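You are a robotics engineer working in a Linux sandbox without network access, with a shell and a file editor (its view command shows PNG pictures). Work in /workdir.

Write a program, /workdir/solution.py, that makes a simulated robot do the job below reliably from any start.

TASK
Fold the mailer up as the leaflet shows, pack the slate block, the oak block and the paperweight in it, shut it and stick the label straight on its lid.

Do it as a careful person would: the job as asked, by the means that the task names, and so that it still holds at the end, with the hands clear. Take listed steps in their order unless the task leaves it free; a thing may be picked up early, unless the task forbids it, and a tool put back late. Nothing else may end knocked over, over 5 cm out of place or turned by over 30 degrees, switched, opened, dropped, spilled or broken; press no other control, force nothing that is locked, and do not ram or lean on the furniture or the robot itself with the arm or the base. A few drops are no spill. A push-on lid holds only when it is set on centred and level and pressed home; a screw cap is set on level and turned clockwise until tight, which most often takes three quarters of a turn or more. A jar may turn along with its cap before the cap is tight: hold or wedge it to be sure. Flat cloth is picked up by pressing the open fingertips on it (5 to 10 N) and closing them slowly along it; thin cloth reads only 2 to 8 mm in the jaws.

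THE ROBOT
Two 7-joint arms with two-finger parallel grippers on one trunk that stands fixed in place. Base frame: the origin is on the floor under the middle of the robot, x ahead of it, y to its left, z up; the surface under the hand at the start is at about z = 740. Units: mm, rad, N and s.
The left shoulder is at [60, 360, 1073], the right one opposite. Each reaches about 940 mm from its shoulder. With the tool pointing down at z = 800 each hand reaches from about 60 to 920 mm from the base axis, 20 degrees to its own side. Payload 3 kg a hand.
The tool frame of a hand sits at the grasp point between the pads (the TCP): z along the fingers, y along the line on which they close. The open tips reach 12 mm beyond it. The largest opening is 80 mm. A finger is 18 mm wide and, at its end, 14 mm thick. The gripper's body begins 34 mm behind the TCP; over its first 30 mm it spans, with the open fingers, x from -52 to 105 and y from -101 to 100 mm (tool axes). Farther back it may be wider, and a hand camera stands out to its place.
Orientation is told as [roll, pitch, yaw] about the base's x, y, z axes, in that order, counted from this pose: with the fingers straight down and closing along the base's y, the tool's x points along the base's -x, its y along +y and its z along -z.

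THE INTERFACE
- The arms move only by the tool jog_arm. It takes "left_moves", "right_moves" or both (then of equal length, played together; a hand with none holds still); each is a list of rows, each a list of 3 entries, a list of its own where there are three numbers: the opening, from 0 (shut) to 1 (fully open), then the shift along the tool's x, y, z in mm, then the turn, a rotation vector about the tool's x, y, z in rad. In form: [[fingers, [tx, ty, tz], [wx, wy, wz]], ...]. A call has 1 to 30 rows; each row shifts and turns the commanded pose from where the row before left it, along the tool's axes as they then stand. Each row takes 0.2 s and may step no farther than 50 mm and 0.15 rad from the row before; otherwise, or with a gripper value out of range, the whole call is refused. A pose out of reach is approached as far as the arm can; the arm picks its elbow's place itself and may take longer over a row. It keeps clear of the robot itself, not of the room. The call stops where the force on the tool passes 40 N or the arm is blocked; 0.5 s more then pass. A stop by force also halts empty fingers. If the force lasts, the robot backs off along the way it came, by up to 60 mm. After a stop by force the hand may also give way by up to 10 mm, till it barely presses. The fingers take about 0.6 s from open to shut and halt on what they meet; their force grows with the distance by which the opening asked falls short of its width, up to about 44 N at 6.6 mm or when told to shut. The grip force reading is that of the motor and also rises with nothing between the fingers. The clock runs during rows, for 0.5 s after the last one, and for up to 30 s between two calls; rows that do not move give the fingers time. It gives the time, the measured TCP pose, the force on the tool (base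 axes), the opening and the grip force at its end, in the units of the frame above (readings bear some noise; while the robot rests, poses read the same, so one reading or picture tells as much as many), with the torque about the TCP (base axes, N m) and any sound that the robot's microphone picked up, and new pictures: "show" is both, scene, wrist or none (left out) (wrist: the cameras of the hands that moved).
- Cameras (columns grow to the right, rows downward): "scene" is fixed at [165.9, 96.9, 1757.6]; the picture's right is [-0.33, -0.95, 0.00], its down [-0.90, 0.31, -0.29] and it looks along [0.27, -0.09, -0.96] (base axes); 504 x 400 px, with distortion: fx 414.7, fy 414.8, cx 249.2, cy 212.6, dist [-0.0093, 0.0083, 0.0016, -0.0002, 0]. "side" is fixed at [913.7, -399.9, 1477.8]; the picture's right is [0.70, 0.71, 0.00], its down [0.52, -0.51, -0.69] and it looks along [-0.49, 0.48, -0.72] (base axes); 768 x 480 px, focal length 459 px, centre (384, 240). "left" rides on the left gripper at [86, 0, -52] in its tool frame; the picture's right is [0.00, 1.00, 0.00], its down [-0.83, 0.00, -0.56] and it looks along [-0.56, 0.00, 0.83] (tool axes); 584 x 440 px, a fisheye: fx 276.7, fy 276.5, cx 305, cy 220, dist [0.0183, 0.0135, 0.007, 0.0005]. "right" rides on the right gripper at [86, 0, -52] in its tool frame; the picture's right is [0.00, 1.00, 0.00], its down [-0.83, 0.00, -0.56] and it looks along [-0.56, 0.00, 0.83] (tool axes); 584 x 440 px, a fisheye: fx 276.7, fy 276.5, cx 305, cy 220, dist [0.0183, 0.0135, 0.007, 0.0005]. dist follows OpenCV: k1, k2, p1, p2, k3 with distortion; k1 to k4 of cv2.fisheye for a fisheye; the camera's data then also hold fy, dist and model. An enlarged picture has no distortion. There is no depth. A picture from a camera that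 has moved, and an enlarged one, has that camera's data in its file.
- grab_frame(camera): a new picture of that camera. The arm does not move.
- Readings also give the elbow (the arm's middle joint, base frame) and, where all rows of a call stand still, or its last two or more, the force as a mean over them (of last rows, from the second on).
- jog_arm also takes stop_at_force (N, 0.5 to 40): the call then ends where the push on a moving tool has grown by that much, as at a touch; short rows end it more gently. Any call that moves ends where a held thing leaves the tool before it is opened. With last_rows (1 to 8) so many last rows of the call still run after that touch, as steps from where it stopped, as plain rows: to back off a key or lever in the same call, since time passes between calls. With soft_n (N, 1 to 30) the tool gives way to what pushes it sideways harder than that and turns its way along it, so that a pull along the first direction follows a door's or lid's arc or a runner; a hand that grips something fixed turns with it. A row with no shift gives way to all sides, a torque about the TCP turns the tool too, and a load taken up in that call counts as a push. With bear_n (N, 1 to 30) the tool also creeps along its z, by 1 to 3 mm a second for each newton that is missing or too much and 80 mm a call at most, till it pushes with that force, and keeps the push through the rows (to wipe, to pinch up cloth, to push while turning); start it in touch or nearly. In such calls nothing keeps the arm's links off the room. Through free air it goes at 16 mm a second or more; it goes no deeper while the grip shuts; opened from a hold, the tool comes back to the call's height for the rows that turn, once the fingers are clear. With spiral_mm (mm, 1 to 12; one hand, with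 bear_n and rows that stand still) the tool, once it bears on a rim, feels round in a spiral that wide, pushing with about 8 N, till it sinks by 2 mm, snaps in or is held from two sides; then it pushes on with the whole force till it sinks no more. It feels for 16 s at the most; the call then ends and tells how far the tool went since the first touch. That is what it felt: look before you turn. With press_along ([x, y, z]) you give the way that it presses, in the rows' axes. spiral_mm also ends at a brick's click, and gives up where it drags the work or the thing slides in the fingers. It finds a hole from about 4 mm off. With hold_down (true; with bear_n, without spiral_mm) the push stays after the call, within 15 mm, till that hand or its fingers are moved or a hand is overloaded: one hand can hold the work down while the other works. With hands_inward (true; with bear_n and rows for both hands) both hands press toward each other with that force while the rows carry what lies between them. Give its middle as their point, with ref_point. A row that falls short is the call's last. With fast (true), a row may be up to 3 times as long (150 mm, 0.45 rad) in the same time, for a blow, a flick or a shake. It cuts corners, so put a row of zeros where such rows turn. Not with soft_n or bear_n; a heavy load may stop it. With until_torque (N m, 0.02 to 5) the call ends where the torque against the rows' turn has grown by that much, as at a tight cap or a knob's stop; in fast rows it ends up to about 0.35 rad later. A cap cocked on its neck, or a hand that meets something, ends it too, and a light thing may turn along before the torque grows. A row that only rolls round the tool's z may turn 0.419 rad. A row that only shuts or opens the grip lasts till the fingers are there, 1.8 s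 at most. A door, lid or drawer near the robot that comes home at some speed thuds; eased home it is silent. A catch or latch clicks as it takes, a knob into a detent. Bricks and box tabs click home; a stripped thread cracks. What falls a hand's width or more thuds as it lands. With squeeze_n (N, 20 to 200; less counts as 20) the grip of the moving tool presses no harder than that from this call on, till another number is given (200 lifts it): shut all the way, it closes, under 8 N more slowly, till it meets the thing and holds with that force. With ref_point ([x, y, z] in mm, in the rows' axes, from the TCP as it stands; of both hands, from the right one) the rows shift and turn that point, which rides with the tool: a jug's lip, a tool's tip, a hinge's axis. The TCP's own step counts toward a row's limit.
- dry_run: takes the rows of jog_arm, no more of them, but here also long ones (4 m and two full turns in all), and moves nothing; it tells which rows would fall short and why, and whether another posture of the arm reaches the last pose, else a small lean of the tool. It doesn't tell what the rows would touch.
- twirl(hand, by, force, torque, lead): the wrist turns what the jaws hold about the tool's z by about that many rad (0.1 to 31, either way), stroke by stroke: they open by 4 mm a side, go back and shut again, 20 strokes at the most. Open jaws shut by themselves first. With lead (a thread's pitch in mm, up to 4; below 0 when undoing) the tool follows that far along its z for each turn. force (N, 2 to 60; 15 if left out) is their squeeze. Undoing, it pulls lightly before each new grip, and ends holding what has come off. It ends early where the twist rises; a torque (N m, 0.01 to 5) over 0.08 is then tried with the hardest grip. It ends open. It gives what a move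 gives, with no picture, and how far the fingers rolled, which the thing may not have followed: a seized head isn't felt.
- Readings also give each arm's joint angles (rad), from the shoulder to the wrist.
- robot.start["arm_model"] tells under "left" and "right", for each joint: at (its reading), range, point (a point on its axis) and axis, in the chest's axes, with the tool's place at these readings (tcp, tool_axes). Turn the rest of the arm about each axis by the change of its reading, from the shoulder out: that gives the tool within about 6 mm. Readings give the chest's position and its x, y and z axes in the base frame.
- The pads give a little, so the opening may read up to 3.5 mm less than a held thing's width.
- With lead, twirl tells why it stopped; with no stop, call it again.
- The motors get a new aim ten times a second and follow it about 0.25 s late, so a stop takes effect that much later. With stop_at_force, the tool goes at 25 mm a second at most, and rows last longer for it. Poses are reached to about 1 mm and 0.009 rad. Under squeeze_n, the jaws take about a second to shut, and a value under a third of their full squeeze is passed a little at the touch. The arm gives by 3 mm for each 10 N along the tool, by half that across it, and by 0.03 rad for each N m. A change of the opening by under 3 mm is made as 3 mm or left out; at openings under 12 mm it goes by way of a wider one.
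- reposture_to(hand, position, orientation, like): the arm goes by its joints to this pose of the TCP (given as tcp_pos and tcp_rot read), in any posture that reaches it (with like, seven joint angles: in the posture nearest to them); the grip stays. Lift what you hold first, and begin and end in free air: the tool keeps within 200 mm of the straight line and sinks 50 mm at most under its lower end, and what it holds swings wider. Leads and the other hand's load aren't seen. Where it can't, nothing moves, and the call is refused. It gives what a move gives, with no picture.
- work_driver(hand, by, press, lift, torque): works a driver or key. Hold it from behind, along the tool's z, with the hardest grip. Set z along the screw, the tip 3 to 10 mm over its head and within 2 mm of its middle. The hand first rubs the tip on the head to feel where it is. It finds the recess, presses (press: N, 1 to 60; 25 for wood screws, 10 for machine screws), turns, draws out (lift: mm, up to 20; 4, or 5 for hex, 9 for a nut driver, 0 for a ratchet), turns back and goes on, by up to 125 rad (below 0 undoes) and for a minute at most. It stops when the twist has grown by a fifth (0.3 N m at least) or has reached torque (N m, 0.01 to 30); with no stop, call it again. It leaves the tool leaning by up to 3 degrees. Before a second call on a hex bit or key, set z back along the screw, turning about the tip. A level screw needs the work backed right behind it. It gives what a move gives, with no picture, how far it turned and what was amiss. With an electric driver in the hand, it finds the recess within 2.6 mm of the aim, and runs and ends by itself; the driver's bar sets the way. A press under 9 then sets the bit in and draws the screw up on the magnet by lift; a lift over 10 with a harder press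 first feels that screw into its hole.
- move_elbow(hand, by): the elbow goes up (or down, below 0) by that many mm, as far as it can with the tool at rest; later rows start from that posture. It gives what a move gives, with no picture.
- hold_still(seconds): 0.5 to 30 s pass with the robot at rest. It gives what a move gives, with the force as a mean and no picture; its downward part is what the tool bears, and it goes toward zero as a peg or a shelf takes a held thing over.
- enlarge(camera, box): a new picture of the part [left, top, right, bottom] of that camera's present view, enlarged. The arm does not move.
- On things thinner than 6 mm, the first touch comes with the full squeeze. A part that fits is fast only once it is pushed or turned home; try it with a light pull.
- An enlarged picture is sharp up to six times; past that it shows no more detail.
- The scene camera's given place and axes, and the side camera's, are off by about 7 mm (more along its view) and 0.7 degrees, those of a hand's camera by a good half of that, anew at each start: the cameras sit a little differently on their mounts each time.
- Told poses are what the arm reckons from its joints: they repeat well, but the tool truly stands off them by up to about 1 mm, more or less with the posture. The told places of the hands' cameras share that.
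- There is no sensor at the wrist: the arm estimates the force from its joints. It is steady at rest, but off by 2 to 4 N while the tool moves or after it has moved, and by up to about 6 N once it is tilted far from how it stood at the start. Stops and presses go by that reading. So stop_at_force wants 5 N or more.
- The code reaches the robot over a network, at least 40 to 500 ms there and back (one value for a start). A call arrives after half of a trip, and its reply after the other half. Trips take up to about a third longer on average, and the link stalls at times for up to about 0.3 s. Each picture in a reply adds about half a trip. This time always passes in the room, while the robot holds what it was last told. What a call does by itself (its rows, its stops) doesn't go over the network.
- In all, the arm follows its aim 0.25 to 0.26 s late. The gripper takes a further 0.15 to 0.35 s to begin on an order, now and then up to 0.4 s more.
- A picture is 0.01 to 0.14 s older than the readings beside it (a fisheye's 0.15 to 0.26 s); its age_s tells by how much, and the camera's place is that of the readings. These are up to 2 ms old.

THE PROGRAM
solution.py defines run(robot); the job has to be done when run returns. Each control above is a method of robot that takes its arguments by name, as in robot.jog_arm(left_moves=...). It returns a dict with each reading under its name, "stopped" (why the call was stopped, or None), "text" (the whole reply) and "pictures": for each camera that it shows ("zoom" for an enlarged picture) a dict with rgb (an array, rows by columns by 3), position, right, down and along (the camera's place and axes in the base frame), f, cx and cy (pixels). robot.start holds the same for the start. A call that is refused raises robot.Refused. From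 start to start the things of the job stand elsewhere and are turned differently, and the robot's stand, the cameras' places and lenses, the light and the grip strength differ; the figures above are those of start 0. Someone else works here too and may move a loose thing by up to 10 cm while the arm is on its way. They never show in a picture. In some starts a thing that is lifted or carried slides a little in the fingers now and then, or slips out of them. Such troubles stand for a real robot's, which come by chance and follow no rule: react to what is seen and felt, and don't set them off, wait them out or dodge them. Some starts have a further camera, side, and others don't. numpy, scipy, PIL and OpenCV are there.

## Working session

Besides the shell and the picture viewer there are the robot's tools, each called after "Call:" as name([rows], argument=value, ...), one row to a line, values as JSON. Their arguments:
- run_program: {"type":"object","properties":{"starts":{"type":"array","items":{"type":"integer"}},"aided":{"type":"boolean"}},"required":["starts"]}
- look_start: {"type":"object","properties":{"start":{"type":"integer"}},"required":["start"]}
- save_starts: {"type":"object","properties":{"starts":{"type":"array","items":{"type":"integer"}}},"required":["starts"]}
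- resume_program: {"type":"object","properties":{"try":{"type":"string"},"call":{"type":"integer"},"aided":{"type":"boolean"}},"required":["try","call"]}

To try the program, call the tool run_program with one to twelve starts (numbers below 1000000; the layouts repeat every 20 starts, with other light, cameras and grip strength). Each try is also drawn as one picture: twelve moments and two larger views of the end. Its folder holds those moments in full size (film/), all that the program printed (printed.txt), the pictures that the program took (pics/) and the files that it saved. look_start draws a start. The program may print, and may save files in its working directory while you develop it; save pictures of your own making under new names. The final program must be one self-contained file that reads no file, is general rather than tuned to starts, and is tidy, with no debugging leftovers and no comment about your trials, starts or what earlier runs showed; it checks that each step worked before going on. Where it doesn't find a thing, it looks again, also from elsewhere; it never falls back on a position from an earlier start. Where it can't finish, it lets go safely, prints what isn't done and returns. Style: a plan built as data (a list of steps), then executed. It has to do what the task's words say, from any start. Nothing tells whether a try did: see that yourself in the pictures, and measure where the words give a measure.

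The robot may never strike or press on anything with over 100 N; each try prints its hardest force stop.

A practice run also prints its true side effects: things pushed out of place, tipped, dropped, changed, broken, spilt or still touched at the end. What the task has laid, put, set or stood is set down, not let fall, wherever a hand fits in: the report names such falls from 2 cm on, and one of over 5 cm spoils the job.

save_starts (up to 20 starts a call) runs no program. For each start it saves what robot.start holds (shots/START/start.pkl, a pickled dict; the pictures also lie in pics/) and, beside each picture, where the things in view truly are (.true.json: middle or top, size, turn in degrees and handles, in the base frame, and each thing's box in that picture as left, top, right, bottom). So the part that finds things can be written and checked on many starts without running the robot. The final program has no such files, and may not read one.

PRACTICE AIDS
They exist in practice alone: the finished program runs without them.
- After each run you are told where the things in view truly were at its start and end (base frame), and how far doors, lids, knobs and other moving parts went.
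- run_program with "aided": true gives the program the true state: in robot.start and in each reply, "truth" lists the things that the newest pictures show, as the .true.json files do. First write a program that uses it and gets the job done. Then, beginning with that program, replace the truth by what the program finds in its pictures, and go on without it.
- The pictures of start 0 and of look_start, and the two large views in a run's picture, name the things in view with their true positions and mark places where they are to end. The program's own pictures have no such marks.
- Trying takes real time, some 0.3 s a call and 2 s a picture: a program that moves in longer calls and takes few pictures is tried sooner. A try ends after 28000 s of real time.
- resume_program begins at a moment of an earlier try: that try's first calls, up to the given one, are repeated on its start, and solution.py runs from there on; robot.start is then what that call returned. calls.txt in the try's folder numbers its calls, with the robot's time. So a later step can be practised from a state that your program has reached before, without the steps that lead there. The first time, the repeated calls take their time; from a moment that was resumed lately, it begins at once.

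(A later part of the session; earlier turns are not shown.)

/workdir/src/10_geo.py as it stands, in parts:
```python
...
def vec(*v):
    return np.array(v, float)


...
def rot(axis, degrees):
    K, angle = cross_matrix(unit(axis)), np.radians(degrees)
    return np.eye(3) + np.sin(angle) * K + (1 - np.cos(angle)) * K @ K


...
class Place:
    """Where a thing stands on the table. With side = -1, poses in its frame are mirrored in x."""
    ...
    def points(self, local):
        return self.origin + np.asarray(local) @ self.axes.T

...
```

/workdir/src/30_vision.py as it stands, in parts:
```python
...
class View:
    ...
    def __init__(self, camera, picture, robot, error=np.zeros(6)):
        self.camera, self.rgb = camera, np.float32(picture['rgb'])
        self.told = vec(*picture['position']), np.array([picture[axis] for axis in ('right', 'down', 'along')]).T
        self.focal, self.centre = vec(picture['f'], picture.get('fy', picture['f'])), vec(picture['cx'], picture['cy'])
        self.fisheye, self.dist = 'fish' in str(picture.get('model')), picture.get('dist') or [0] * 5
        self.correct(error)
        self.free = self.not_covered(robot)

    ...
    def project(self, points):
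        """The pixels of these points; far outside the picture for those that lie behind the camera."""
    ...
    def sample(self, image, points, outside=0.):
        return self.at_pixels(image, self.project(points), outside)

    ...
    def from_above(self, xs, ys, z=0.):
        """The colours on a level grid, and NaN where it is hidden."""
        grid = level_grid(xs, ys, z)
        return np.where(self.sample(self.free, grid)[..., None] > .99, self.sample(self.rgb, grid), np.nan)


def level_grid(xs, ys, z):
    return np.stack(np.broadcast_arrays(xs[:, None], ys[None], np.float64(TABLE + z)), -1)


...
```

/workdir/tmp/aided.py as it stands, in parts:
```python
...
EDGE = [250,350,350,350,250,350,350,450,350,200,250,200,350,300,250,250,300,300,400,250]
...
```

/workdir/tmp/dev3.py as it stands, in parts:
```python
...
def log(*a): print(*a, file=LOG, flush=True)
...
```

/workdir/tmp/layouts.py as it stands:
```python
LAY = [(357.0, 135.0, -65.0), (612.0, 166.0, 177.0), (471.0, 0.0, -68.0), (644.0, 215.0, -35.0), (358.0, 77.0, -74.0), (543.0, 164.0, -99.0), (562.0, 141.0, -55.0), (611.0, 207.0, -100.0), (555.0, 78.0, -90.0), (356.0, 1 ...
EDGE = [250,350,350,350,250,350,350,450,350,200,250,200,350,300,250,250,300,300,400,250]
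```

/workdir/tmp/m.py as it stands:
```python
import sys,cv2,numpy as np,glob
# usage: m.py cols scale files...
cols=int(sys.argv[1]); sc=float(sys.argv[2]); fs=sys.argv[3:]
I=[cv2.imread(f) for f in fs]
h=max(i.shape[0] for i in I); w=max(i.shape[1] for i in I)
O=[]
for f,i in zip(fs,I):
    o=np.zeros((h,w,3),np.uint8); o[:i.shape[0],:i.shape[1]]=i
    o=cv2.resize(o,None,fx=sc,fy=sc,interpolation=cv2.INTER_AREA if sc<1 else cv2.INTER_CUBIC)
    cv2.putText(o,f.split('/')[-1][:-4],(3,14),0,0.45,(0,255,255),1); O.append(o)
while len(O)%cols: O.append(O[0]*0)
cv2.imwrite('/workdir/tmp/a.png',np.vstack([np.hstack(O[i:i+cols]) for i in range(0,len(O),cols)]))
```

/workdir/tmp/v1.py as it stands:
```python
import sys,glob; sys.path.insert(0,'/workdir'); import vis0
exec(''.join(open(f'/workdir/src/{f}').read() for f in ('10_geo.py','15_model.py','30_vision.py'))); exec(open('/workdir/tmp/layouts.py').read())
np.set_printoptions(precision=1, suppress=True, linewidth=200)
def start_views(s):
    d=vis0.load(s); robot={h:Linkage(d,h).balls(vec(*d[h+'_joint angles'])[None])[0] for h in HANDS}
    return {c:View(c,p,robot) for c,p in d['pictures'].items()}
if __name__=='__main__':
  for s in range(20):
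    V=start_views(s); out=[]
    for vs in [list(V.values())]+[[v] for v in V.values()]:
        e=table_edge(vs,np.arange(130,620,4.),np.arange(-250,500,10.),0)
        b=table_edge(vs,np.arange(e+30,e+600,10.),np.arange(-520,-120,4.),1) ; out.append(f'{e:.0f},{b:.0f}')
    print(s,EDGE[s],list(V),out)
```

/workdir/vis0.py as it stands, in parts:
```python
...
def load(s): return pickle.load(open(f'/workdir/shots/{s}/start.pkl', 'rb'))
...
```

```bash
cd /workdir && python3 - <<'E'
import re
s=open('src/30_vision.py').read()
s=s.replace("picture.get('dist') or [0] * 5","np.zeros(5) if picture.get('dist') is None else vec(*picture['dist'])")
open('src/30_vision.py','w').write(s)
E
time python3 tmp/v1.py; cat shots/0/pics/*scene.true.json | head -60; ls runs | tail -5; ls runs/071_start8 runs/071_start8/pics
```

```text
0 250 ['scene', 'right', 'left', 'side'] ['246,-356', '246,-364', '594,-364', '342,-192', '238,-352']
1 350 ['scene', 'right', 'left', 'side'] ['338,-364', '358,-368', '358,-356', '138,-512', '338,-264']
2 350 ['scene', 'right', 'left', 'side'] ['350,-364', '354,-352', '430,-364', '438,-360', '342,-312']
3 350 ['scene', 'right', 'left', 'side'] ['350,-264', '182,-256', '354,-264', '350,-512', '350,-204']
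4 250 ['scene', 'right', 'left', 'side'] ['242,-356', '246,-364', '602,-368', '354,-276', '198,-356']
5 350 ['scene', 'right', 'left', 'side'] ['350,-308', '354,-312', '386,-316', '358,-512', '346,-304']
6 350 ['scene', 'right', 'left', 'side'] ['350,-352', '350,-352', '390,-360', '414,-340', '366,-352']
7 450 ['scene', 'right', 'left', 'side'] ['446,-356', '458,-344', '446,-352', '138,-512', '442,-308']
8 350 ['scene', 'right', 'left', 'side'] ['354,-356', '182,-356', '138,-448', '362,-344', '334,-320']
9 200 ['scene', 'right', 'left', 'side'] ['210,-260', '214,-260', '478,-256', '578,-512', '190,-216']
10 250 ['scene', 'right', 'left', 'side'] ['250,-336', '246,-340', '406,-368', '514,-512', '250,-328']
11 200 ['scene', 'right', 'left', 'side'] ['214,-256', '218,-248', '582,-268', '342,-132', '194,-252']
12 350 ['scene', 'right', 'left', 'side'] ['338,-360', '338,-348', '446,-368', '414,-364', '194,-352']
13 300 ['scene', 'right', 'left', 'side'] ['186,-308', '182,-320', '430,-316', '350,-308', '190,-276']
14 250 ['scene', 'right', 'left', 'side'] ['238,-308', '234,-248', '450,-316', '442,-324', '238,-264']
15 250 ['scene', 'right', 'left', 'side'] ['246,-356', '250,-360', '610,-368', '506,-332', '238,-288']
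16 300 ['scene', 'right', 'left', 'side'] ['306,-368', '302,-380', '350,-368', '442,-352', '234,-360']
17 300 ['scene', 'right', 'left', 'side'] ['298,-312', '298,-336', '394,-364', '402,-172', '290,-308']
18 400 ['scene', 'right', 'left', 'side'] ['394,-316', '394,-316', '394,-308', '574,-316', '390,-264']
19 250 ['scene', 'right', 'left', 'side'] ['226,-348', '226,-368', '490,-360', '482,-364', '250,-336']
{"time_s": 0.0, "things": [{"name": "mailer", "centre": [357.0, 135.0, 741.0], "size": [186.0, 103.0, 3.0], "yaw": -65.0, "tilt": 0, "foot_top_z": [740.0, 743.0], "box": [169, 228, 254, 311]}, {"name": "slate block", "centre": [608.0, -68.0, 748.0], "size": [70.0, 34.0, 16.0], "yaw": -150.0, "tilt": 0, "foot_top_z": [740.0, 756.0], "box": [244, 141, 272, 168]}, {"name": "mailer inside", "top": [360.0, 136.0, 743.0], "size": [142.0, 76.0], "yaw": -65.0}, {"name": "oak block", "centre": [707.0, -151.0, 748.0], "size": [56.0, 44.0, 16.0], "yaw": -143.0, "tilt": 0, "foot_top_z": [740.0, 756.0], "box": [262, 102, 287, 126]}, {"name": "paperweight", "centre": [514.0, -224.0, 749.0], "size": [52.0, 40.0, 18.0], "yaw": -55.0, "tilt": 0, "foot_top_z": [740.0, 758.0], "box": [314, 157, 335, 181]}, {"name": "label", "centre": [548.0, 406.0, 815.0], "size": [60.0, 85.0, 0.0], "yaw": -72.0, "tilt": 0, "foot_top_z": [814.0, 816.0]}, {"name": "label feeder", "centre": [586.0, 419.0, 777.0], "size": [120.0, 118.0, 75.0], "yaw": -72.0, "tilt": 0, "foot_top_z": [740.0, 815.0]}, {"name": "mailer left lid wing", "centre": [465.0, 301.0, 741.0], "handles": [[463.0, 328.0, 741.0]], "moves": "turns", "axis": [0.91, 0.42, 0.0], "pivot": [474.0, 278.0, 741.0], "now": 0.0, "shut_open": [90.0, 0.0], "box": [119, 229, 154, 260]}, {"name": "mailer tuck flap", "centre": [582.0, 238.0, 741.0], "handles":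 [[602.0, 247.0, 741.0]], "moves": "turns", "axis": [0.42, -0.91, 0.0], "pivot": [555.0, 225.0, 741.0], "now": -0.0, "shut_open": [90.0, 0.0], "box": [126, 174, 178, 226]}, {"name": "mailer lid", "centre": [510.0, 205.0, 741.0], "moves": "turns", "axis": [0.42, -0.91, 0.0], "pivot": [464.0, 184.0, 741.0], "now": -0.0, "shut_open": [90.0, 0.0], "box": [130, 186, 205, 256]}, {"name": "mailer left back ear", "centre": [386.0, 272.0, 741.0], "handles": [[375.0, 285.0, 741.0]], "moves": "turns", "axis": [0.91, 0.42, 0.0], "pivot": [397.0, 252.0, 741.0], "now": 0.0, "shut_open": [90.0, 0.0], "box": [142, 258, 169, 290]}, {"name": "mailer right inner wall", "centre": [439.0, -47.0, 741.0], "handles": [[450.0, -70.0, 741.0]], "moves": "turns", "axis": [-0.91, -0.42, 0.0], "pivot": [426.0, -17.0, 741.0], "now": -0.0, "shut_open": [90.0, 0.0], "box": [249, 194, 292, 237]}, {"name": "mailer back wall", "centre": [434.0, 170.0, 741.0], "moves": "turns", "axis": [0.42, -0.91, 0.0], "pivot": [403.0, 156.0, 741.0], "now": -0.0, "shut_open": [90.0, 0.0], "box": [152, 210, 225, 278]}, {"name": "mailer right wall top", "centre": [425.0, -15.0, 741.0], "moves": "turns", "axis": [-0.91, -0.42, 0.0], "pivot": [423.0, -11.0, 741.0], "now": -0.0, "shut_open": [90.0, 0.0], "box": [247, 210, 275, 239]}, {"name": "mailer right lid wing", "centre": [554.0, 107.0, 741.0], "handles": [[573.0, 88.0, 741.0]], "moves": "turns", "axis": [-0.91, -0.42, 0.0], "pivot": [542.0, 129.0, 741.0], "now": 0.0, "shut_open": [90.0, 0.0], "box": [182, 179, 211, 212]}, {"name": "mailer left outer wall", "centre": [304.0, 250.0, 741.0], "moves": "turns", "axis": [0.91, 0.42, 0.0], "pivot": [318.0, 219.0, 741.0], "now": -0.0, "shut_open": [90.0, 0.0], "box": [147, 279, 196, 331]}]}070_start17
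070_start4
070_start8
071_start12
071_start8
runs/071_start8:
calls.txt
film
film.png
log.txt
looks.pkl
pics
printed.txt
solution.py

runs/071_start8/pics:
000_left.json
000_left.png
000_right.json
000_right.png
000_scene.json
000_scene.png
000_side.json
000_side.png
001_scene.json
001_scene.png
002_right.json
002_right.png
003_left.json
003_left.png
004_side.json
004_side.png
009_scene.json
009_scene.png
010_right.json
010_right.png
011_left.json
011_left.png
012_side.json
012_side.png
038_scene.json
038_scene.png
039_right.json
039_right.png
040_left.json
040_left.png
041_side.json
041_side.png
069_scene.json
069_scene.png
070_right.json
070_right.png
071_left.json
071_left.png
072_side.json
072_side.png
098_scene.json
098_scene.png
099_right.json
099_right.png
100_left.json
100_left.png
101_side.json
101_side.png
125_scene.json
125_scene.png
126_right.json
126_right.png
127_left.json
127_left.png
128_side.json
128_side.png
152_scene.json
152_scene.png
153_right.json
153_right.png
154_left.json
154_left.png
155_side.json
155_side.png
159_right.json
159_right.png
174_scene.json
174_scene.png
175_right.json
175_right.png
176_left.json
176_left.png
177_side.json
177_side.png
190_scene.json
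190_scene.png
191_right.json
191_right.png
192_left.json
192_left.png
193_side.json
193_side.png<string>:434: RuntimeWarning: invalid value encountered in divide

real	0m1.812s
user	0m1.590s
sys	0m0.381s
```

```bash
cd /workdir && python3 tmp/m.py 4 0.9 $(for s in 0 1 3 7 8 9 13 14 16 17 18 19; do echo shots/$s/pics/000_scene.png; done) && ls shots/0/pics
```

```text
000_left.json
000_left.png
000_left.true.json
000_right.json
000_right.png
000_right.true.json
000_scene.json
000_scene.png
000_scene.true.json
000_side.json
000_side.png
000_side.true.json
```

View /workdir/tmp/a.png

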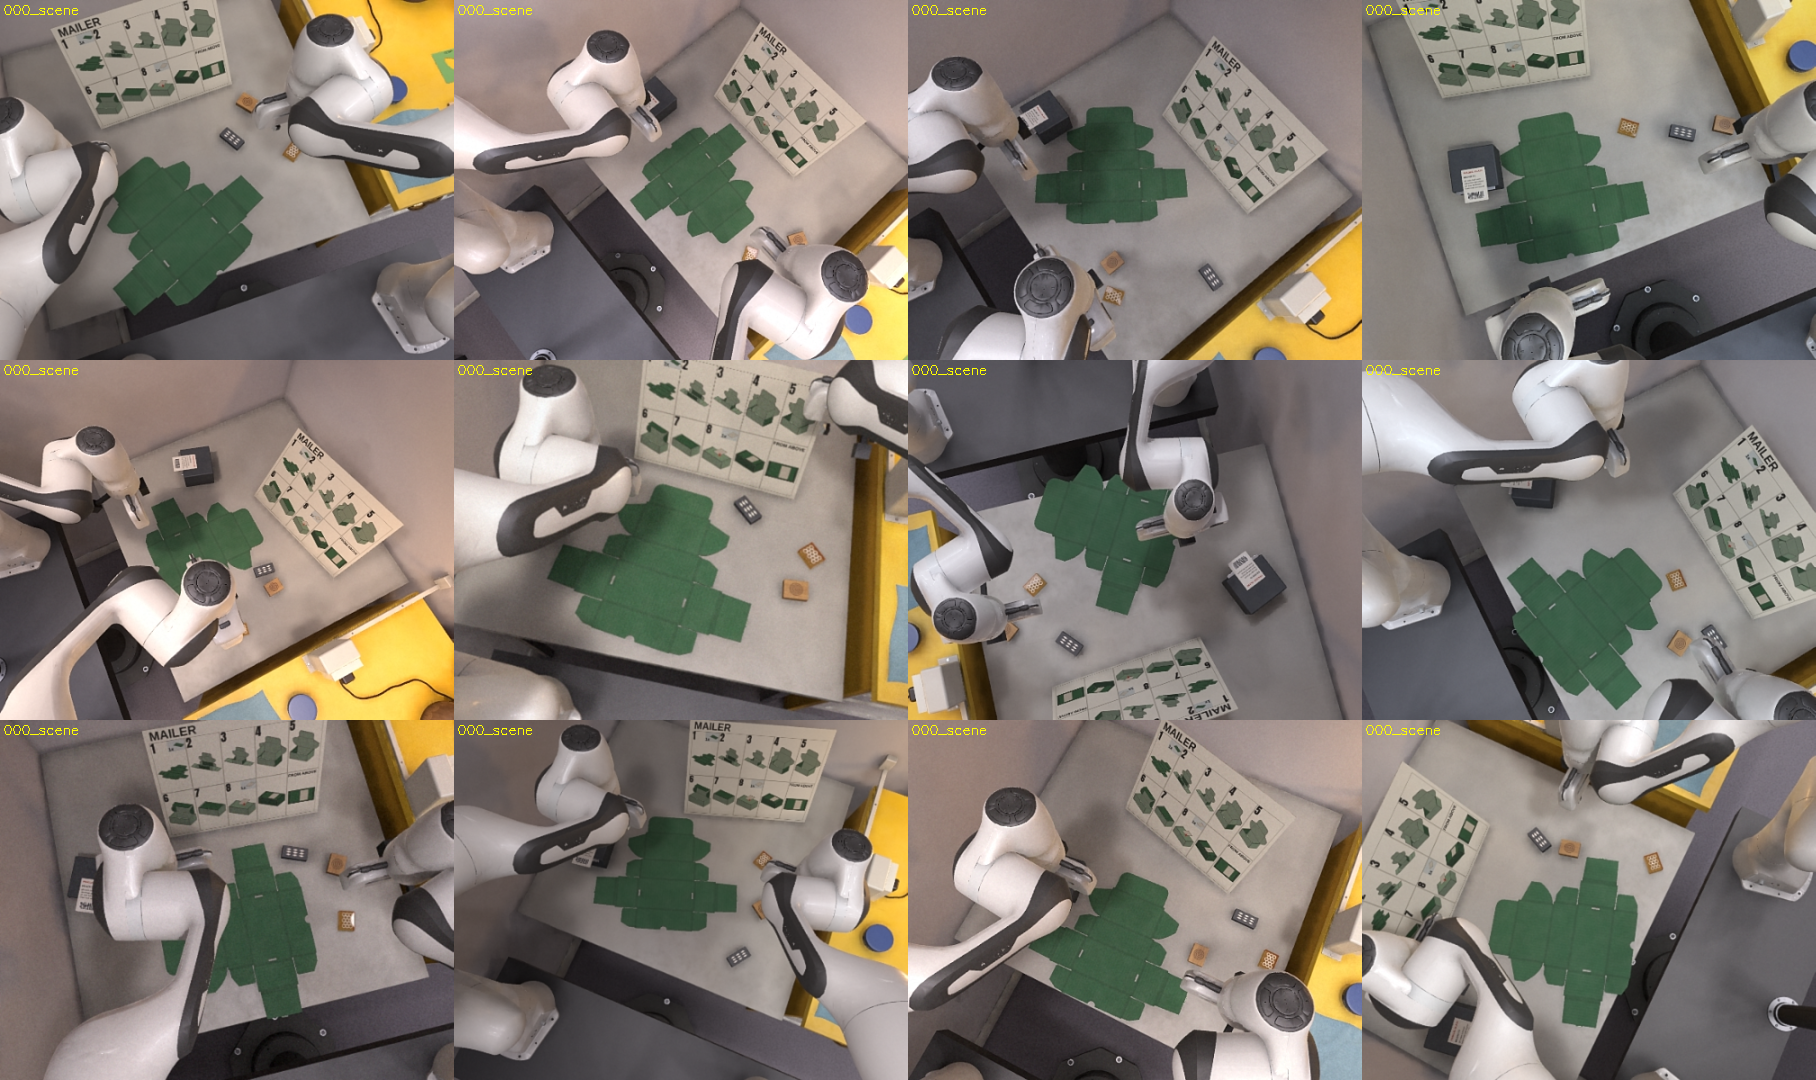

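```bash
cd /workdir && python3 tmp/m.py 2 1.2 shots/8/pics/000_scene.png shots/8/pics/000_side.png shots/17/pics/000_scene.png shots/17/pics/000_side.png; python3 -c "
import cv2; print(cv2.imread('tmp/a.png').shape)"; cat tmp/m.py
```

```text
(1152, 1844, 3)
import sys,cv2,numpy as np,glob
# usage: m.py cols scale files...
cols=int(sys.argv[1]); sc=float(sys.argv[2]); fs=sys.argv[3:]
I=[cv2.imread(f) for f in fs]
h=max(i.shape[0] for i in I); w=max(i.shape[1] for i in I)
O=[]
for f,i in zip(fs,I):
    o=np.zeros((h,w,3),np.uint8); o[:i.shape[0],:i.shape[1]]=i
    o=cv2.resize(o,None,fx=sc,fy=sc,interpolation=cv2.INTER_AREA if sc<1 else cv2.INTER_CUBIC)
    cv2.putText(o,f.split('/')[-1][:-4],(3,14),0,0.45,(0,255,255),1); O.append(o)
while len(O)%cols: O.append(O[0]*0)
cv2.imwrite('/workdir/tmp/a.png',np.vstack([np.hstack(O[i:i+cols]) for i in range(0,len(O),cols)]))
```

View /workdir/tmp/a.png

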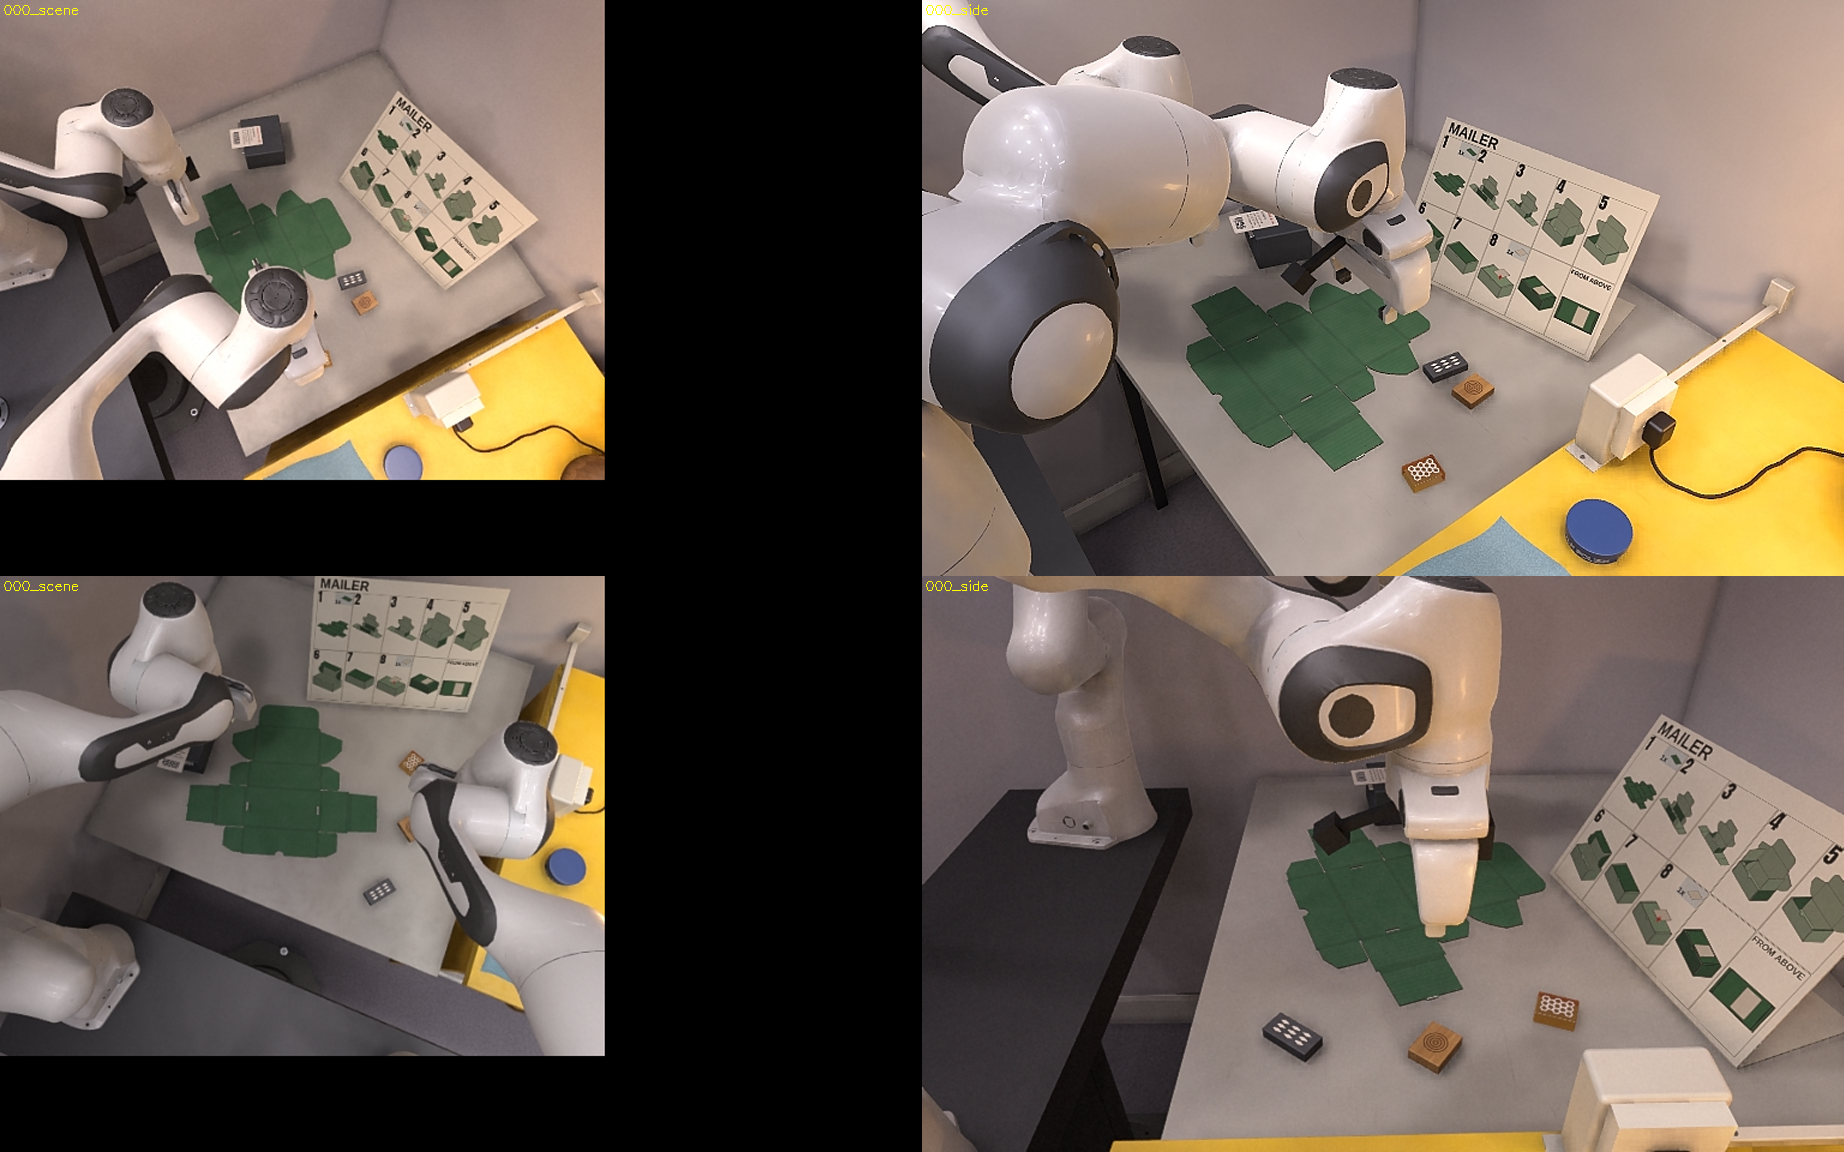

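```bash
cd /workdir && cat > tmp/v2.py <<'E'
exec(open('/workdir/tmp/v1.py').read().split("if __name__")[0])
def tri(V,obs):
    r=least_squares(lambda p: np.concatenate([V[c].project(p)-np.array(uv) for c,uv in obs.items()]),[800,100,800]); return r.x, r.fun
def onz(v,uv,z=740):
    r=least_squares(lambda p: v.project(vec(*p,z))-np.array(uv),[800,100]); return vec(*r.x,z)
V=start_views(8)
sc=lambda x,y:(x/1.2,y/1.2); sd=lambda x,y:((x-922)/1.2,y/1.2)
TL=tri(V,{'scene':sc(397,92),'side':sd(1447,117)}); TR=tri(V,{'scene':sc(538,218),'side':sd(1659,195)}); BR=tri(V,{'scene':sc(446,288),'side':sd(1588,360)}); BL=onz(V['scene'],sc(339,180))
print(TL,TR,BR,BL,np.linalg.norm(TL[0]-TR[0]),np.linalg.norm(BR[0]-BL),np.linalg.norm(BR[0]-TR[0]))
V=start_views(17)
sc=lambda x,y:(x/1.2,(y-576)/1.2); sd=lambda x,y:((x-922)/1.2,(y-576)/1.2)
BL=tri(V,{'scene':sc(307,699),'side':sd(1550,876)}); BR=tri(V,{'scene':sc(468,711),'side':sd(1740,1066)});print(BL,BR,np.linalg.norm(BL[0]-BR[0]))
for s in range(20):
    d=vis0.load(s); print(s,[ (c,np.round(p['position']).astype(int).tolist(),round(p['f']),p['rgb'].shape[:2]) for c,p in d['pictures'].items() if c in('scene','side')], round(d['pictures']['left']['f']), d['pictures']['left']['rgb'].shape[:2], d['pictures']['left'].get('model'))
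E
python3 tmp/v2.py
```

```text
(array([1016.4,  213. , 1006. ]), array([ 0.6,  0.1, -0.5,  0. ])) (array([1131.8, -180.5,  990.5]), array([ 0.4,  0. , -0.3,  0.1])) (array([ 990.3, -212.6,  725. ]), array([-0.9, -0.1,  0.6, -0.1])) [880. 187. 740.] 410.4301609166585 414.78447877142315 302.5469645674833
(array([836.4, 196.4, 717.6]), array([-0.5,  1.6,  1. , -0.5])) (array([ 975.7, -209. ,  716.7]), array([ 0.2, -0.7, -0.3,  0.2])) 428.63528504258693
0 [('scene', [166, 97, 1758], 415, (400, 504)), ('side', [914, -400, 1478], 459, (480, 768))] 277 (440, 584) fisheye
1 [('scene', [411, -20, 1773], 332, (400, 504)), ('side', [63, -1256, 1703], 659, (480, 768))] 277 (440, 584) fisheye
2 [('scene', [462, 33, 1852], 353, (400, 504)), ('side', [259, -663, 1478], 629, (480, 768))] 277 (440, 584) fisheye
3 [('scene', [479, -119, 1759], 390, (400, 504)), ('side', [316, -823, 1627], 659, (480, 768))] 277 (440, 584) fisheye
4 [('scene', [135, 87, 1746], 415, (400, 504)), ('side', [934, -383, 1547], 460, (480, 768))] 277 (440, 584) fisheye
5 [('scene', [444, -84, 1793], 324, (400, 504)), ('side', [1011, -428, 1461], 526, (480, 768))] 277 (440, 584) fisheye
6 [('scene', [225, 72, 1772], 520, (400, 504)), ('side', [1051, 395, 1662], 528, (480, 768))] 277 (440, 584) fisheye
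7 [('scene', [535, 176, 1796], 434, (400, 504)), ('side', [124, -860, 1551], 659, (480, 768))] 277 (440, 584) fisheye
8 [('scene', [541, -248, 1763], 332, (400, 504)), ('side', [109, -771, 1694], 659, (480, 768))] 277 (440, 584) fisheye
9 [('scene', [71, 69, 1708], 494, (400, 504)), ('side', [545, -563, 1366], 492, (480, 768))] 277 (440, 584) fisheye
10 [('scene', [282, -28, 1740], 412, (400, 504)), ('side', [148, -614, 1328], 536, (480, 768))] 277 (440, 584) fisheye
11 [('scene', [194, 104, 2083], 561, (400, 504)), ('side', [-26, -201, 1494], 659, (480, 768))] 277 (440, 584) fisheye
12 [('scene', [448, 76, 1808], 426, (400, 504)), ('side', [941, -301, 1626], 465, (480, 768))] 277 (440, 584) fisheye
13 [('scene', [675, 106, 2135], 561, (400, 504)), ('side', [328, -744, 1071], 659, (480, 768))] 277 (440, 584) fisheye
14 [('scene', [392, 26, 1816], 419, (400, 504)), ('side', [219, -539, 1434], 659, (480, 768))] 277 (440, 584) fisheye
15 [('scene', [136, -9, 1732], 500, (400, 504)), ('side', [107, -671, 1239], 659, (480, 768))] 277 (440, 584) fisheye
16 [('scene', [419, 160, 1777], 431, (400, 504)), ('side', [1031, -173, 1560], 541, (480, 768))] 277 (440, 584) fisheye
17 [('scene', [238, -30, 1804], 381, (400, 504)), ('side', [524, -734, 1390], 557, (480, 768))] 277 (440, 584) fisheye
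18 [('scene', [458, 46, 1785], 404, (400, 504)), ('side', [320, -613, 1358], 626, (480, 768))] 277 (440, 584) fisheye
19 [('scene', [316, 161, 1855], 450, (400, 504)), ('side', [133, -600, 1484], 659, (480, 768))] 277 (440, 584) fisheye
```

```bash
cd /workdir && cat > tmp/v2.py <<'E'
exec(open('/workdir/tmp/v1.py').read().split("if __name__")[0])
out=[]
for s,c,a,b in ((8,'side',(880,187),(985,-205)),(17,'side',(830,190),(962,-200)),(17,'scene',(830,190),(962,-200))):
    V=start_views(s); a,b=vec(*a),vec(*b); P=Place(*(a+b)/2,np.degrees(np.arctan2(*(b-a)[::-1])))
    u,v=np.meshgrid(np.arange(-250,250.),np.arange(330,-30,-1.))
    im=V[c].sample(V[c].rgb,P.points(np.dstack([u,v*np.sin(np.radians(27)),v*np.cos(np.radians(27))])))
    im=np.uint8(im).copy()
    for x in range(0,500,50): cv2.line(im,(x,0),(x,360),(255,0,0),1)
    for y in range(30,360,50): cv2.line(im,(0,y),(500,y),(255,0,0),1)
    out.append(im)
cv2.imwrite('tmp/a.png',np.hstack(out)[...,::-1])
E
python3 tmp/v2.py
```

```text
(no output)
```

View /workdir/tmp/a.png

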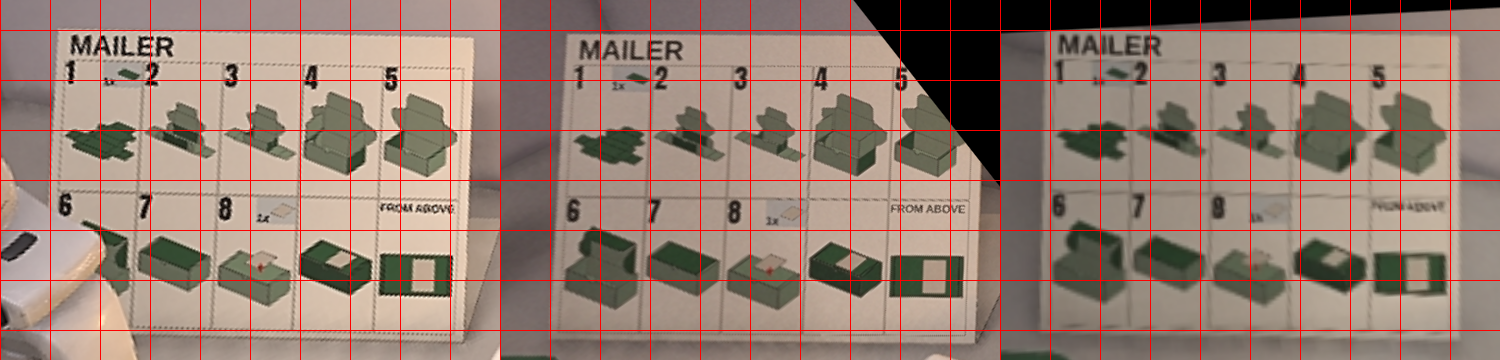

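```bash
cd /workdir && cat > tmp/v2.py <<'E'
exec(open('/workdir/tmp/v1.py').read().split("if __name__")[0])
import time
def balance(v):
    c=np.log(v.from_above(np.arange(460,760,8.),np.arange(-240,520,8.))+8).reshape(-1,3); c=c[np.isfinite(c[:,0])]
    white=np.nanmedian(c-c[:,1:2],0)
    col=np.log(v.rgb+8)-np.float32(white)
    v.green=np.minimum(col[...,1]-col[...,0],col[...,1]-col[...,2]); return white
LEAN=rot(X,-27)
def on_leaflet(uv): uv=np.array(uv,float); return np.c_[uv[:,0],np.zeros(len(uv)),uv[:,1]]@LEAN.T
def find_leaflet(views,edge):
    drawings=[(u,v) for u in range(-160,161,80) for v in (58,190)]
    paper=[(u,v) for u in range(-160,161,80) for v in (5,125,265)]+[(u,v) for u in (-235,235) for v in (58,190)]
    marks,weights=on_leaflet(drawings+paper),np.r_[np.ones(10),-np.ones(19)*.7]
    grid=level_grid(np.arange(edge+400,edge+760,8.),np.arange(-200,400,10.),0).reshape(-1,3)
    maps=[cv2.GaussianBlur(np.float32(v.green>.07)*v.free,(0,0),v.focal[0]/90) for v in views]
    best=(-1e9,None)
    for yaw in range(-126,-53,3):
        pts=grid[:,None]+marks@rot(Z,yaw).T
        score=sum(v.sample(m,pts)@weights for v,m in zip(views,maps)); i=score.argmax()
        best=max(best,(score[i],(*grid[i,:2],yaw)))
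    return best
tiles=[];res={}
for s in range(20):
    V=start_views(s); W=[balance(v) for v in V.values()]; t=time.time()
    sc,L=find_leaflet(list(V.values()),EDGE[s]); sc2,L2=find_leaflet([v for c,v in V.items() if c!='side'],EDGE[s])
    print(s,EDGE[s],round(sc,1),np.array(L),round(sc2,1),np.array(L2),round(time.time()-t,1)); res[s]=[float(x) for x in L]
    v=V['scene']; im=np.uint8(v.rgb).copy(); P=Place(*L)
    cv2.polylines(im,[np.int32(v.project(P.points(on_leaflet([(-205,0),(205,0),(205,300),(-205,300)]))))],True,(255,0,0),1); tiles.append(cv2.resize(im,None,fx=.7,fy=.7,interpolation=cv2.INTER_AREA))
cv2.imwrite('tmp/a.png',np.vstack([np.hstack(tiles[i:i+5]) for i in range(0,20,5)])[...,::-1]); print(list(res.values()))
E
python3 tmp/v2.py
```

```text
0 250 11.9 [786.  70. -87.] 7.5 [786.  70. -87.] 1.7
1 350 2.9 [870. 100. -90.] 0.1 [758. -80. -54.] 1.7
2 350 1.2 [1062.  -60. -126.] 0.4 [886.  40. -87.] 1.7
3 350 12.0 [934. 100. -90.] 6.9 [934. 110. -90.] 1.8
4 250 12.1 [802. -20. -72.] 7.4 [810. -20. -72.] 2.1
5 350 4.6 [862.  50. -78.] 1.4 [750. -60. -54.] 1.8
6 350 6.7 [902.  30. -90.] 2.7 [886.  30. -93.] 1.7
7 450 11.1 [1010.  200. -102.] 7.1 [1010.  200. -102.] 2.1
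8 350 5.6 [934. -10. -78.] 5.5 [934. -10. -78.] 2.0
9 200 11.9 [688. 110. -99.] 11.5 [688. 110. -99.] 1.9
10 250 15.1 [842.  60. -75.] 11.4 [834.  50. -75.] 1.8
11 200 4.7 [816. 110. -99.] 4.6 [816. 110. -99.] 1.9
12 350 13.2 [886. -20. -84.] 7.7 [886. -20. -84.] 2.2
13 300 14.7 [812.  70. -87.] 7.8 [812.  70. -87.] 2.3
14 250 14.3 [826.  40. -87.] 13.3 [818.  40. -90.] 2.1
15 250 15.0 [794. 150. -96.] 9.5 [794. 140. -96.] 1.9
16 300 10.3 [836.  10. -93.] 8.2 [844.  10. -93.] 1.8
17 300 7.1 [892. -20. -75.] 1.4 [716. 150. -54.] 1.8
18 400 5.7 [ 920.  100. -108.] 0.5 [ 856. -140. -102.] 1.9
19 250 8.4 [770.  90. -81.] 8.4 [770.  90. -81.] 1.8
[[786.0, 70.0, -87.0], [870.0, 100.0, -90.0], [1062.0, -60.0, -126.0], [934.0, 100.0, -90.0], [802.0, -20.0, -72.0], [862.0, 50.0, -78.0], [902.0, 30.0, -90.0], [1010.0, 200.0, -102.0], [934.0, -10.0, -78.0], [688.0, 110.0, -99.0], [842.0, 60.0, -75.0], [816.0, 110.0, -99.0], [886.0, -20.0, -84.0], [812.0, 70.0, -87.0], [826.0, 40.0, -87.0], [794.0, 150.0, -96.0], [836.0, 10.0, -93.0], [892.0, -20.0, -75.0], [920.0, 100.0, -108.0], [770.0, 90.0, -81.0]]
numpy/lib/_nanfunctions_impl.py:1214: RuntimeWarning: Mean of empty slice
  return np.nanmean(a, axis, out=out, keepdims=keepdims)
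```

View /workdir/tmp/a.png

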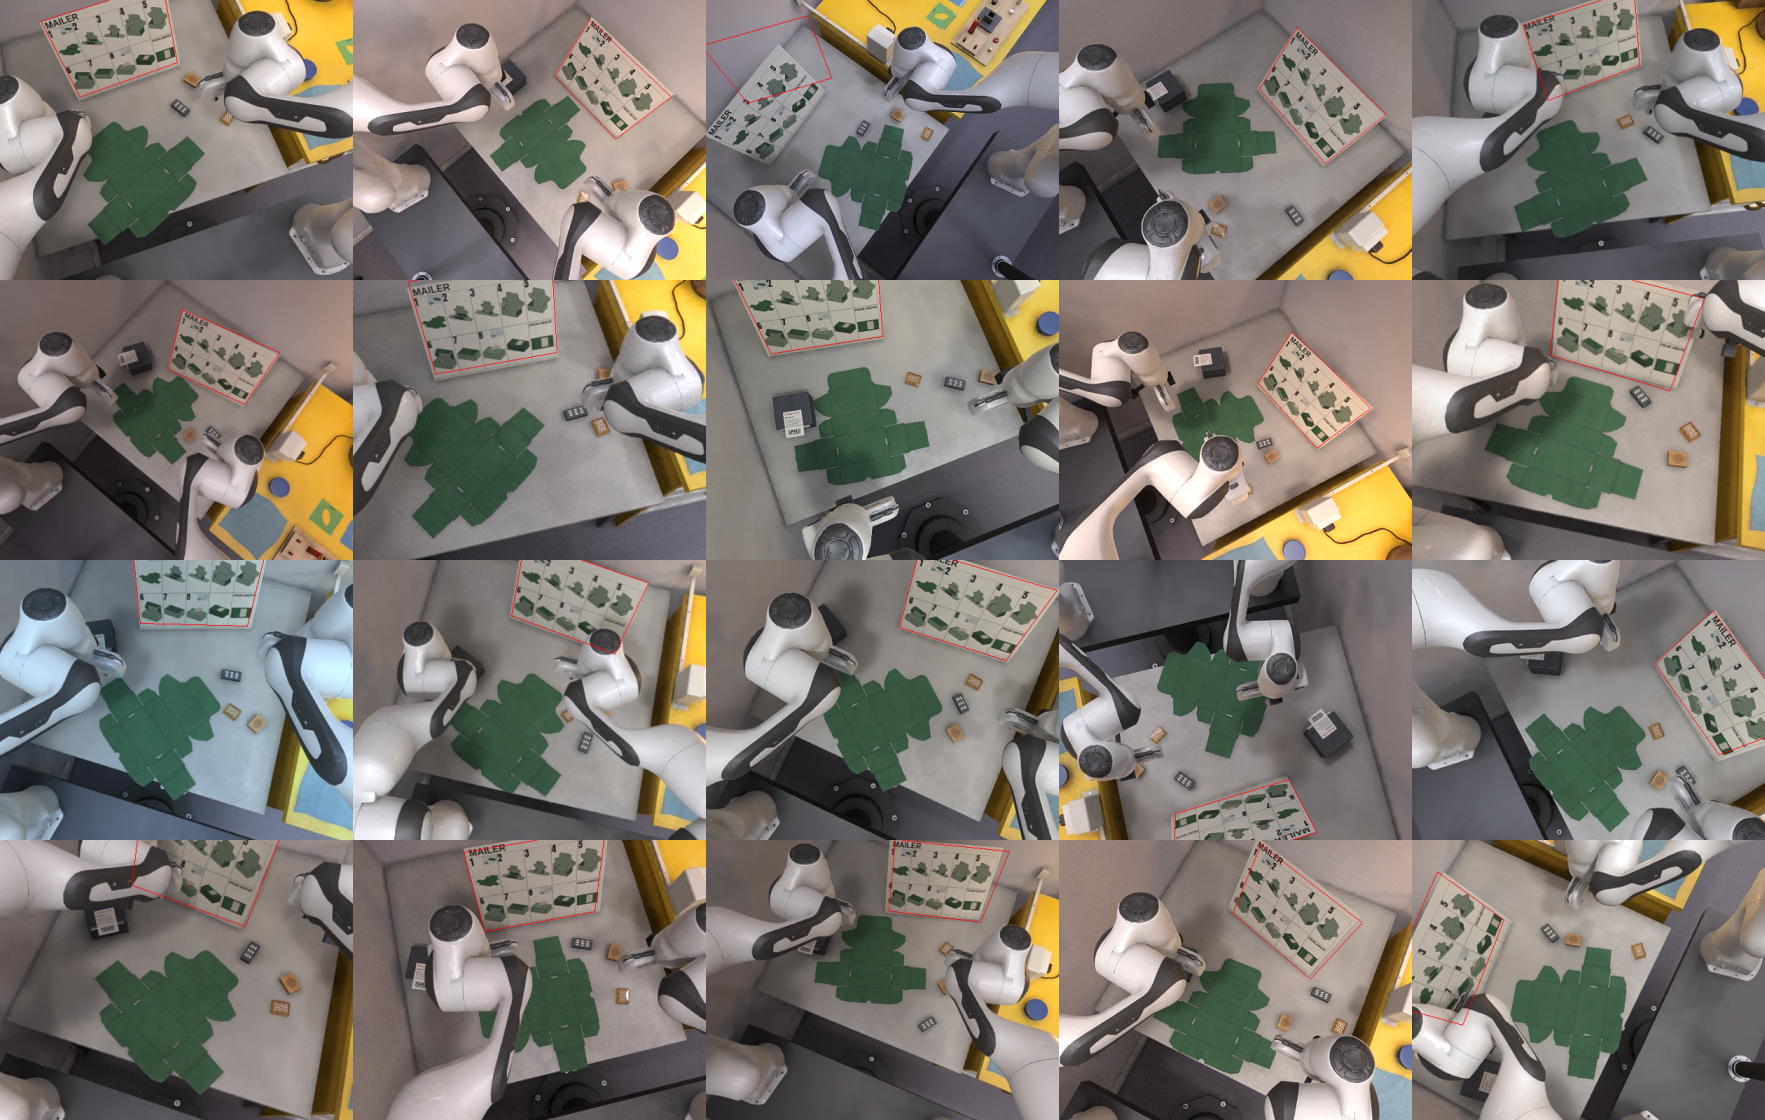

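```bash
cd /workdir && python3 - <<'E'
s=open('tmp/v2.py').read()
a=s.index('def find_leaflet'); b=s.index('tiles=[]')
s=s[:a]+'''def find_leaflet(views,edge):
    marks=on_leaflet([(u,v+dv) for dv in (0,-52,62) for u in range(-160,161,80) for v in (58,190)])
    grid=level_grid(np.arange(edge+400,edge+760,8.),np.arange(-200,400,10.),0).reshape(-1,3)
    maps=[np.where(v.free,cv2.GaussianBlur(np.clip(v.green,-.15,.3),(0,0),v.focal[0]/120),np.nan) for v in views]
    best=(-1e9,None)
    for yaw in range(-120,-59,3):
        pts=grid[:,None]+marks@rot(Z,yaw).T
        g=np.array([v.sample(m,pts,np.nan) for v,m in zip(views,maps)]).reshape(len(views),-1,3,10)
        score=np.nansum(g[:,:,0]-g[:,:,1:].max(2),(0,2)); i=score.argmax()
        best=max(best,(score[i],(*grid[i,:2],yaw)))
    return best
'''+s[b:]
open('tmp/v2.py','w').write(s)
E
python3 tmp/v2.py 2>&1 | tail -24
```

```text
numpy/lib/_nanfunctions_impl.py:1214: RuntimeWarning: Mean of empty slice
  return np.nanmean(a, axis, out=out, keepdims=keepdims)
0 250 2.1 [786.  90. -87.] 1.3 [786.  80. -87.] 1.7
1 350 0.9 [878. 110. -93.] 0.3 [894. 120. -93.] 1.8
2 350 0.3 [934.  70. -90.] 0.3 [934.  70. -90.] 1.6
3 350 2.3 [934. 110. -93.] 1.3 [934. 120. -93.] 1.6
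4 250 1.8 [802. -40. -72.] 1.1 [818. -20. -72.] 2.0
5 350 1.1 [862.  70. -81.] 0.2 [870.  70. -84.] 1.5
6 350 1.7 [902.  40. -90.] 1.0 [886.  20. -90.] 1.6
7 450 1.8 [1018.  220. -102.] 1.1 [1018.  220. -102.] 1.6
8 350 1.6 [934.   0. -78.] 1.3 [934.   0. -75.] 1.6
9 200 1.7 [696. 120. -96.] 1.7 [696. 120. -96.] 1.7
10 250 1.9 [842.  50. -69.] 1.2 [826.  40. -75.] 1.6
11 200 0.6 [816. 100. -96.] 0.6 [816. 100. -96.] 1.7
12 350 2.3 [886. -10. -84.] 1.4 [894. -10. -84.] 2.1
13 300 1.6 [812.  70. -87.] 0.7 [812.  70. -87.] 2.2
14 250 1.3 [826.  50. -90.] 1.2 [826.  50. -90.] 2.0
15 250 1.9 [786. 140. -96.] 1.1 [786. 140. -96.] 2.0
16 300 1.3 [836.   0. -93.] 1.2 [844.  10. -93.] 2.0
17 300 1.6 [900.   0. -75.] 0.4 [756. -70. -60.] 1.9
18 400 1.2 [ 936.  130. -108.] 0.3 [ 952.  130. -111.] 1.7
19 250 0.8 [762. 100. -84.] 0.8 [762. 100. -84.] 2.0
[[786.0, 90.0, -87.0], [878.0, 110.0, -93.0], [934.0, 70.0, -90.0], [934.0, 110.0, -93.0], [802.0, -40.0, -72.0], [862.0, 70.0, -81.0], [902.0, 40.0, -90.0], [1018.0, 220.0, -102.0], [934.0, 0.0, -78.0], [696.0, 120.0, -96.0], [842.0, 50.0, -69.0], [816.0, 100.0, -96.0], [886.0, -10.0, -84.0], [812.0, 70.0, -87.0], [826.0, 50.0, -90.0], [786.0, 140.0, -96.0], [836.0, 0.0, -93.0], [900.0, 0.0, -75.0], [936.0, 130.0, -108.0], [762.0, 100.0, -84.0]]
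```

```bash
cd /workdir && cat > tmp/v3.py <<'E'
exec(open('/workdir/tmp/v2.py').read().split("tiles=[]")[0])
rows=[]
for s in (1,2,17,10):
    V=start_views(s); row=[]
    for c in ('scene','left','right'):
        v=V[c]; print(s,c,np.round(balance(v),2).tolist())
        g=np.uint8(np.clip(128+v.green*400,0,255)); g=np.dstack([g,g,g]); g[v.free==0]//=np.array([1,2,2],np.uint8)
        row.append(cv2.resize(g,(380,290),interpolation=cv2.INTER_AREA))
    row.append(cv2.resize(np.uint8(V['left'].rgb),(380,290),interpolation=cv2.INTER_AREA))
    rows.append(np.hstack(row))
cv2.imwrite('tmp/a.png',np.vstack(rows)[...,::-1])
E
python3 tmp/v3.py
```

```text
1 scene [-0.27000001072883606, 0.0, -0.25999999046325684]
1 left [0.0, 0.0, 0.09000000357627869]
1 right [-0.27000001072883606, 0.0, -0.2199999988079071]
2 scene [-0.3700000047683716, 0.0, -0.1599999964237213]
2 left [0.03999999910593033, 0.0, 0.019999999552965164]
2 right [-0.3199999928474426, 0.0, -0.17000000178813934]
17 scene [-0.28999999165534973, 0.0, -0.25]
17 left [0.07000000029802322, 0.0, -0.09000000357627869]
17 right [-0.25999999046325684, 0.0, -0.25]
10 scene [-0.10999999940395355, 0.0, 0.05999999865889549]
10 left [0.07999999821186066, 0.0, -0.029999999329447746]
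10 right [0.019999999552965164, 0.0, -0.05000000074505806]
```

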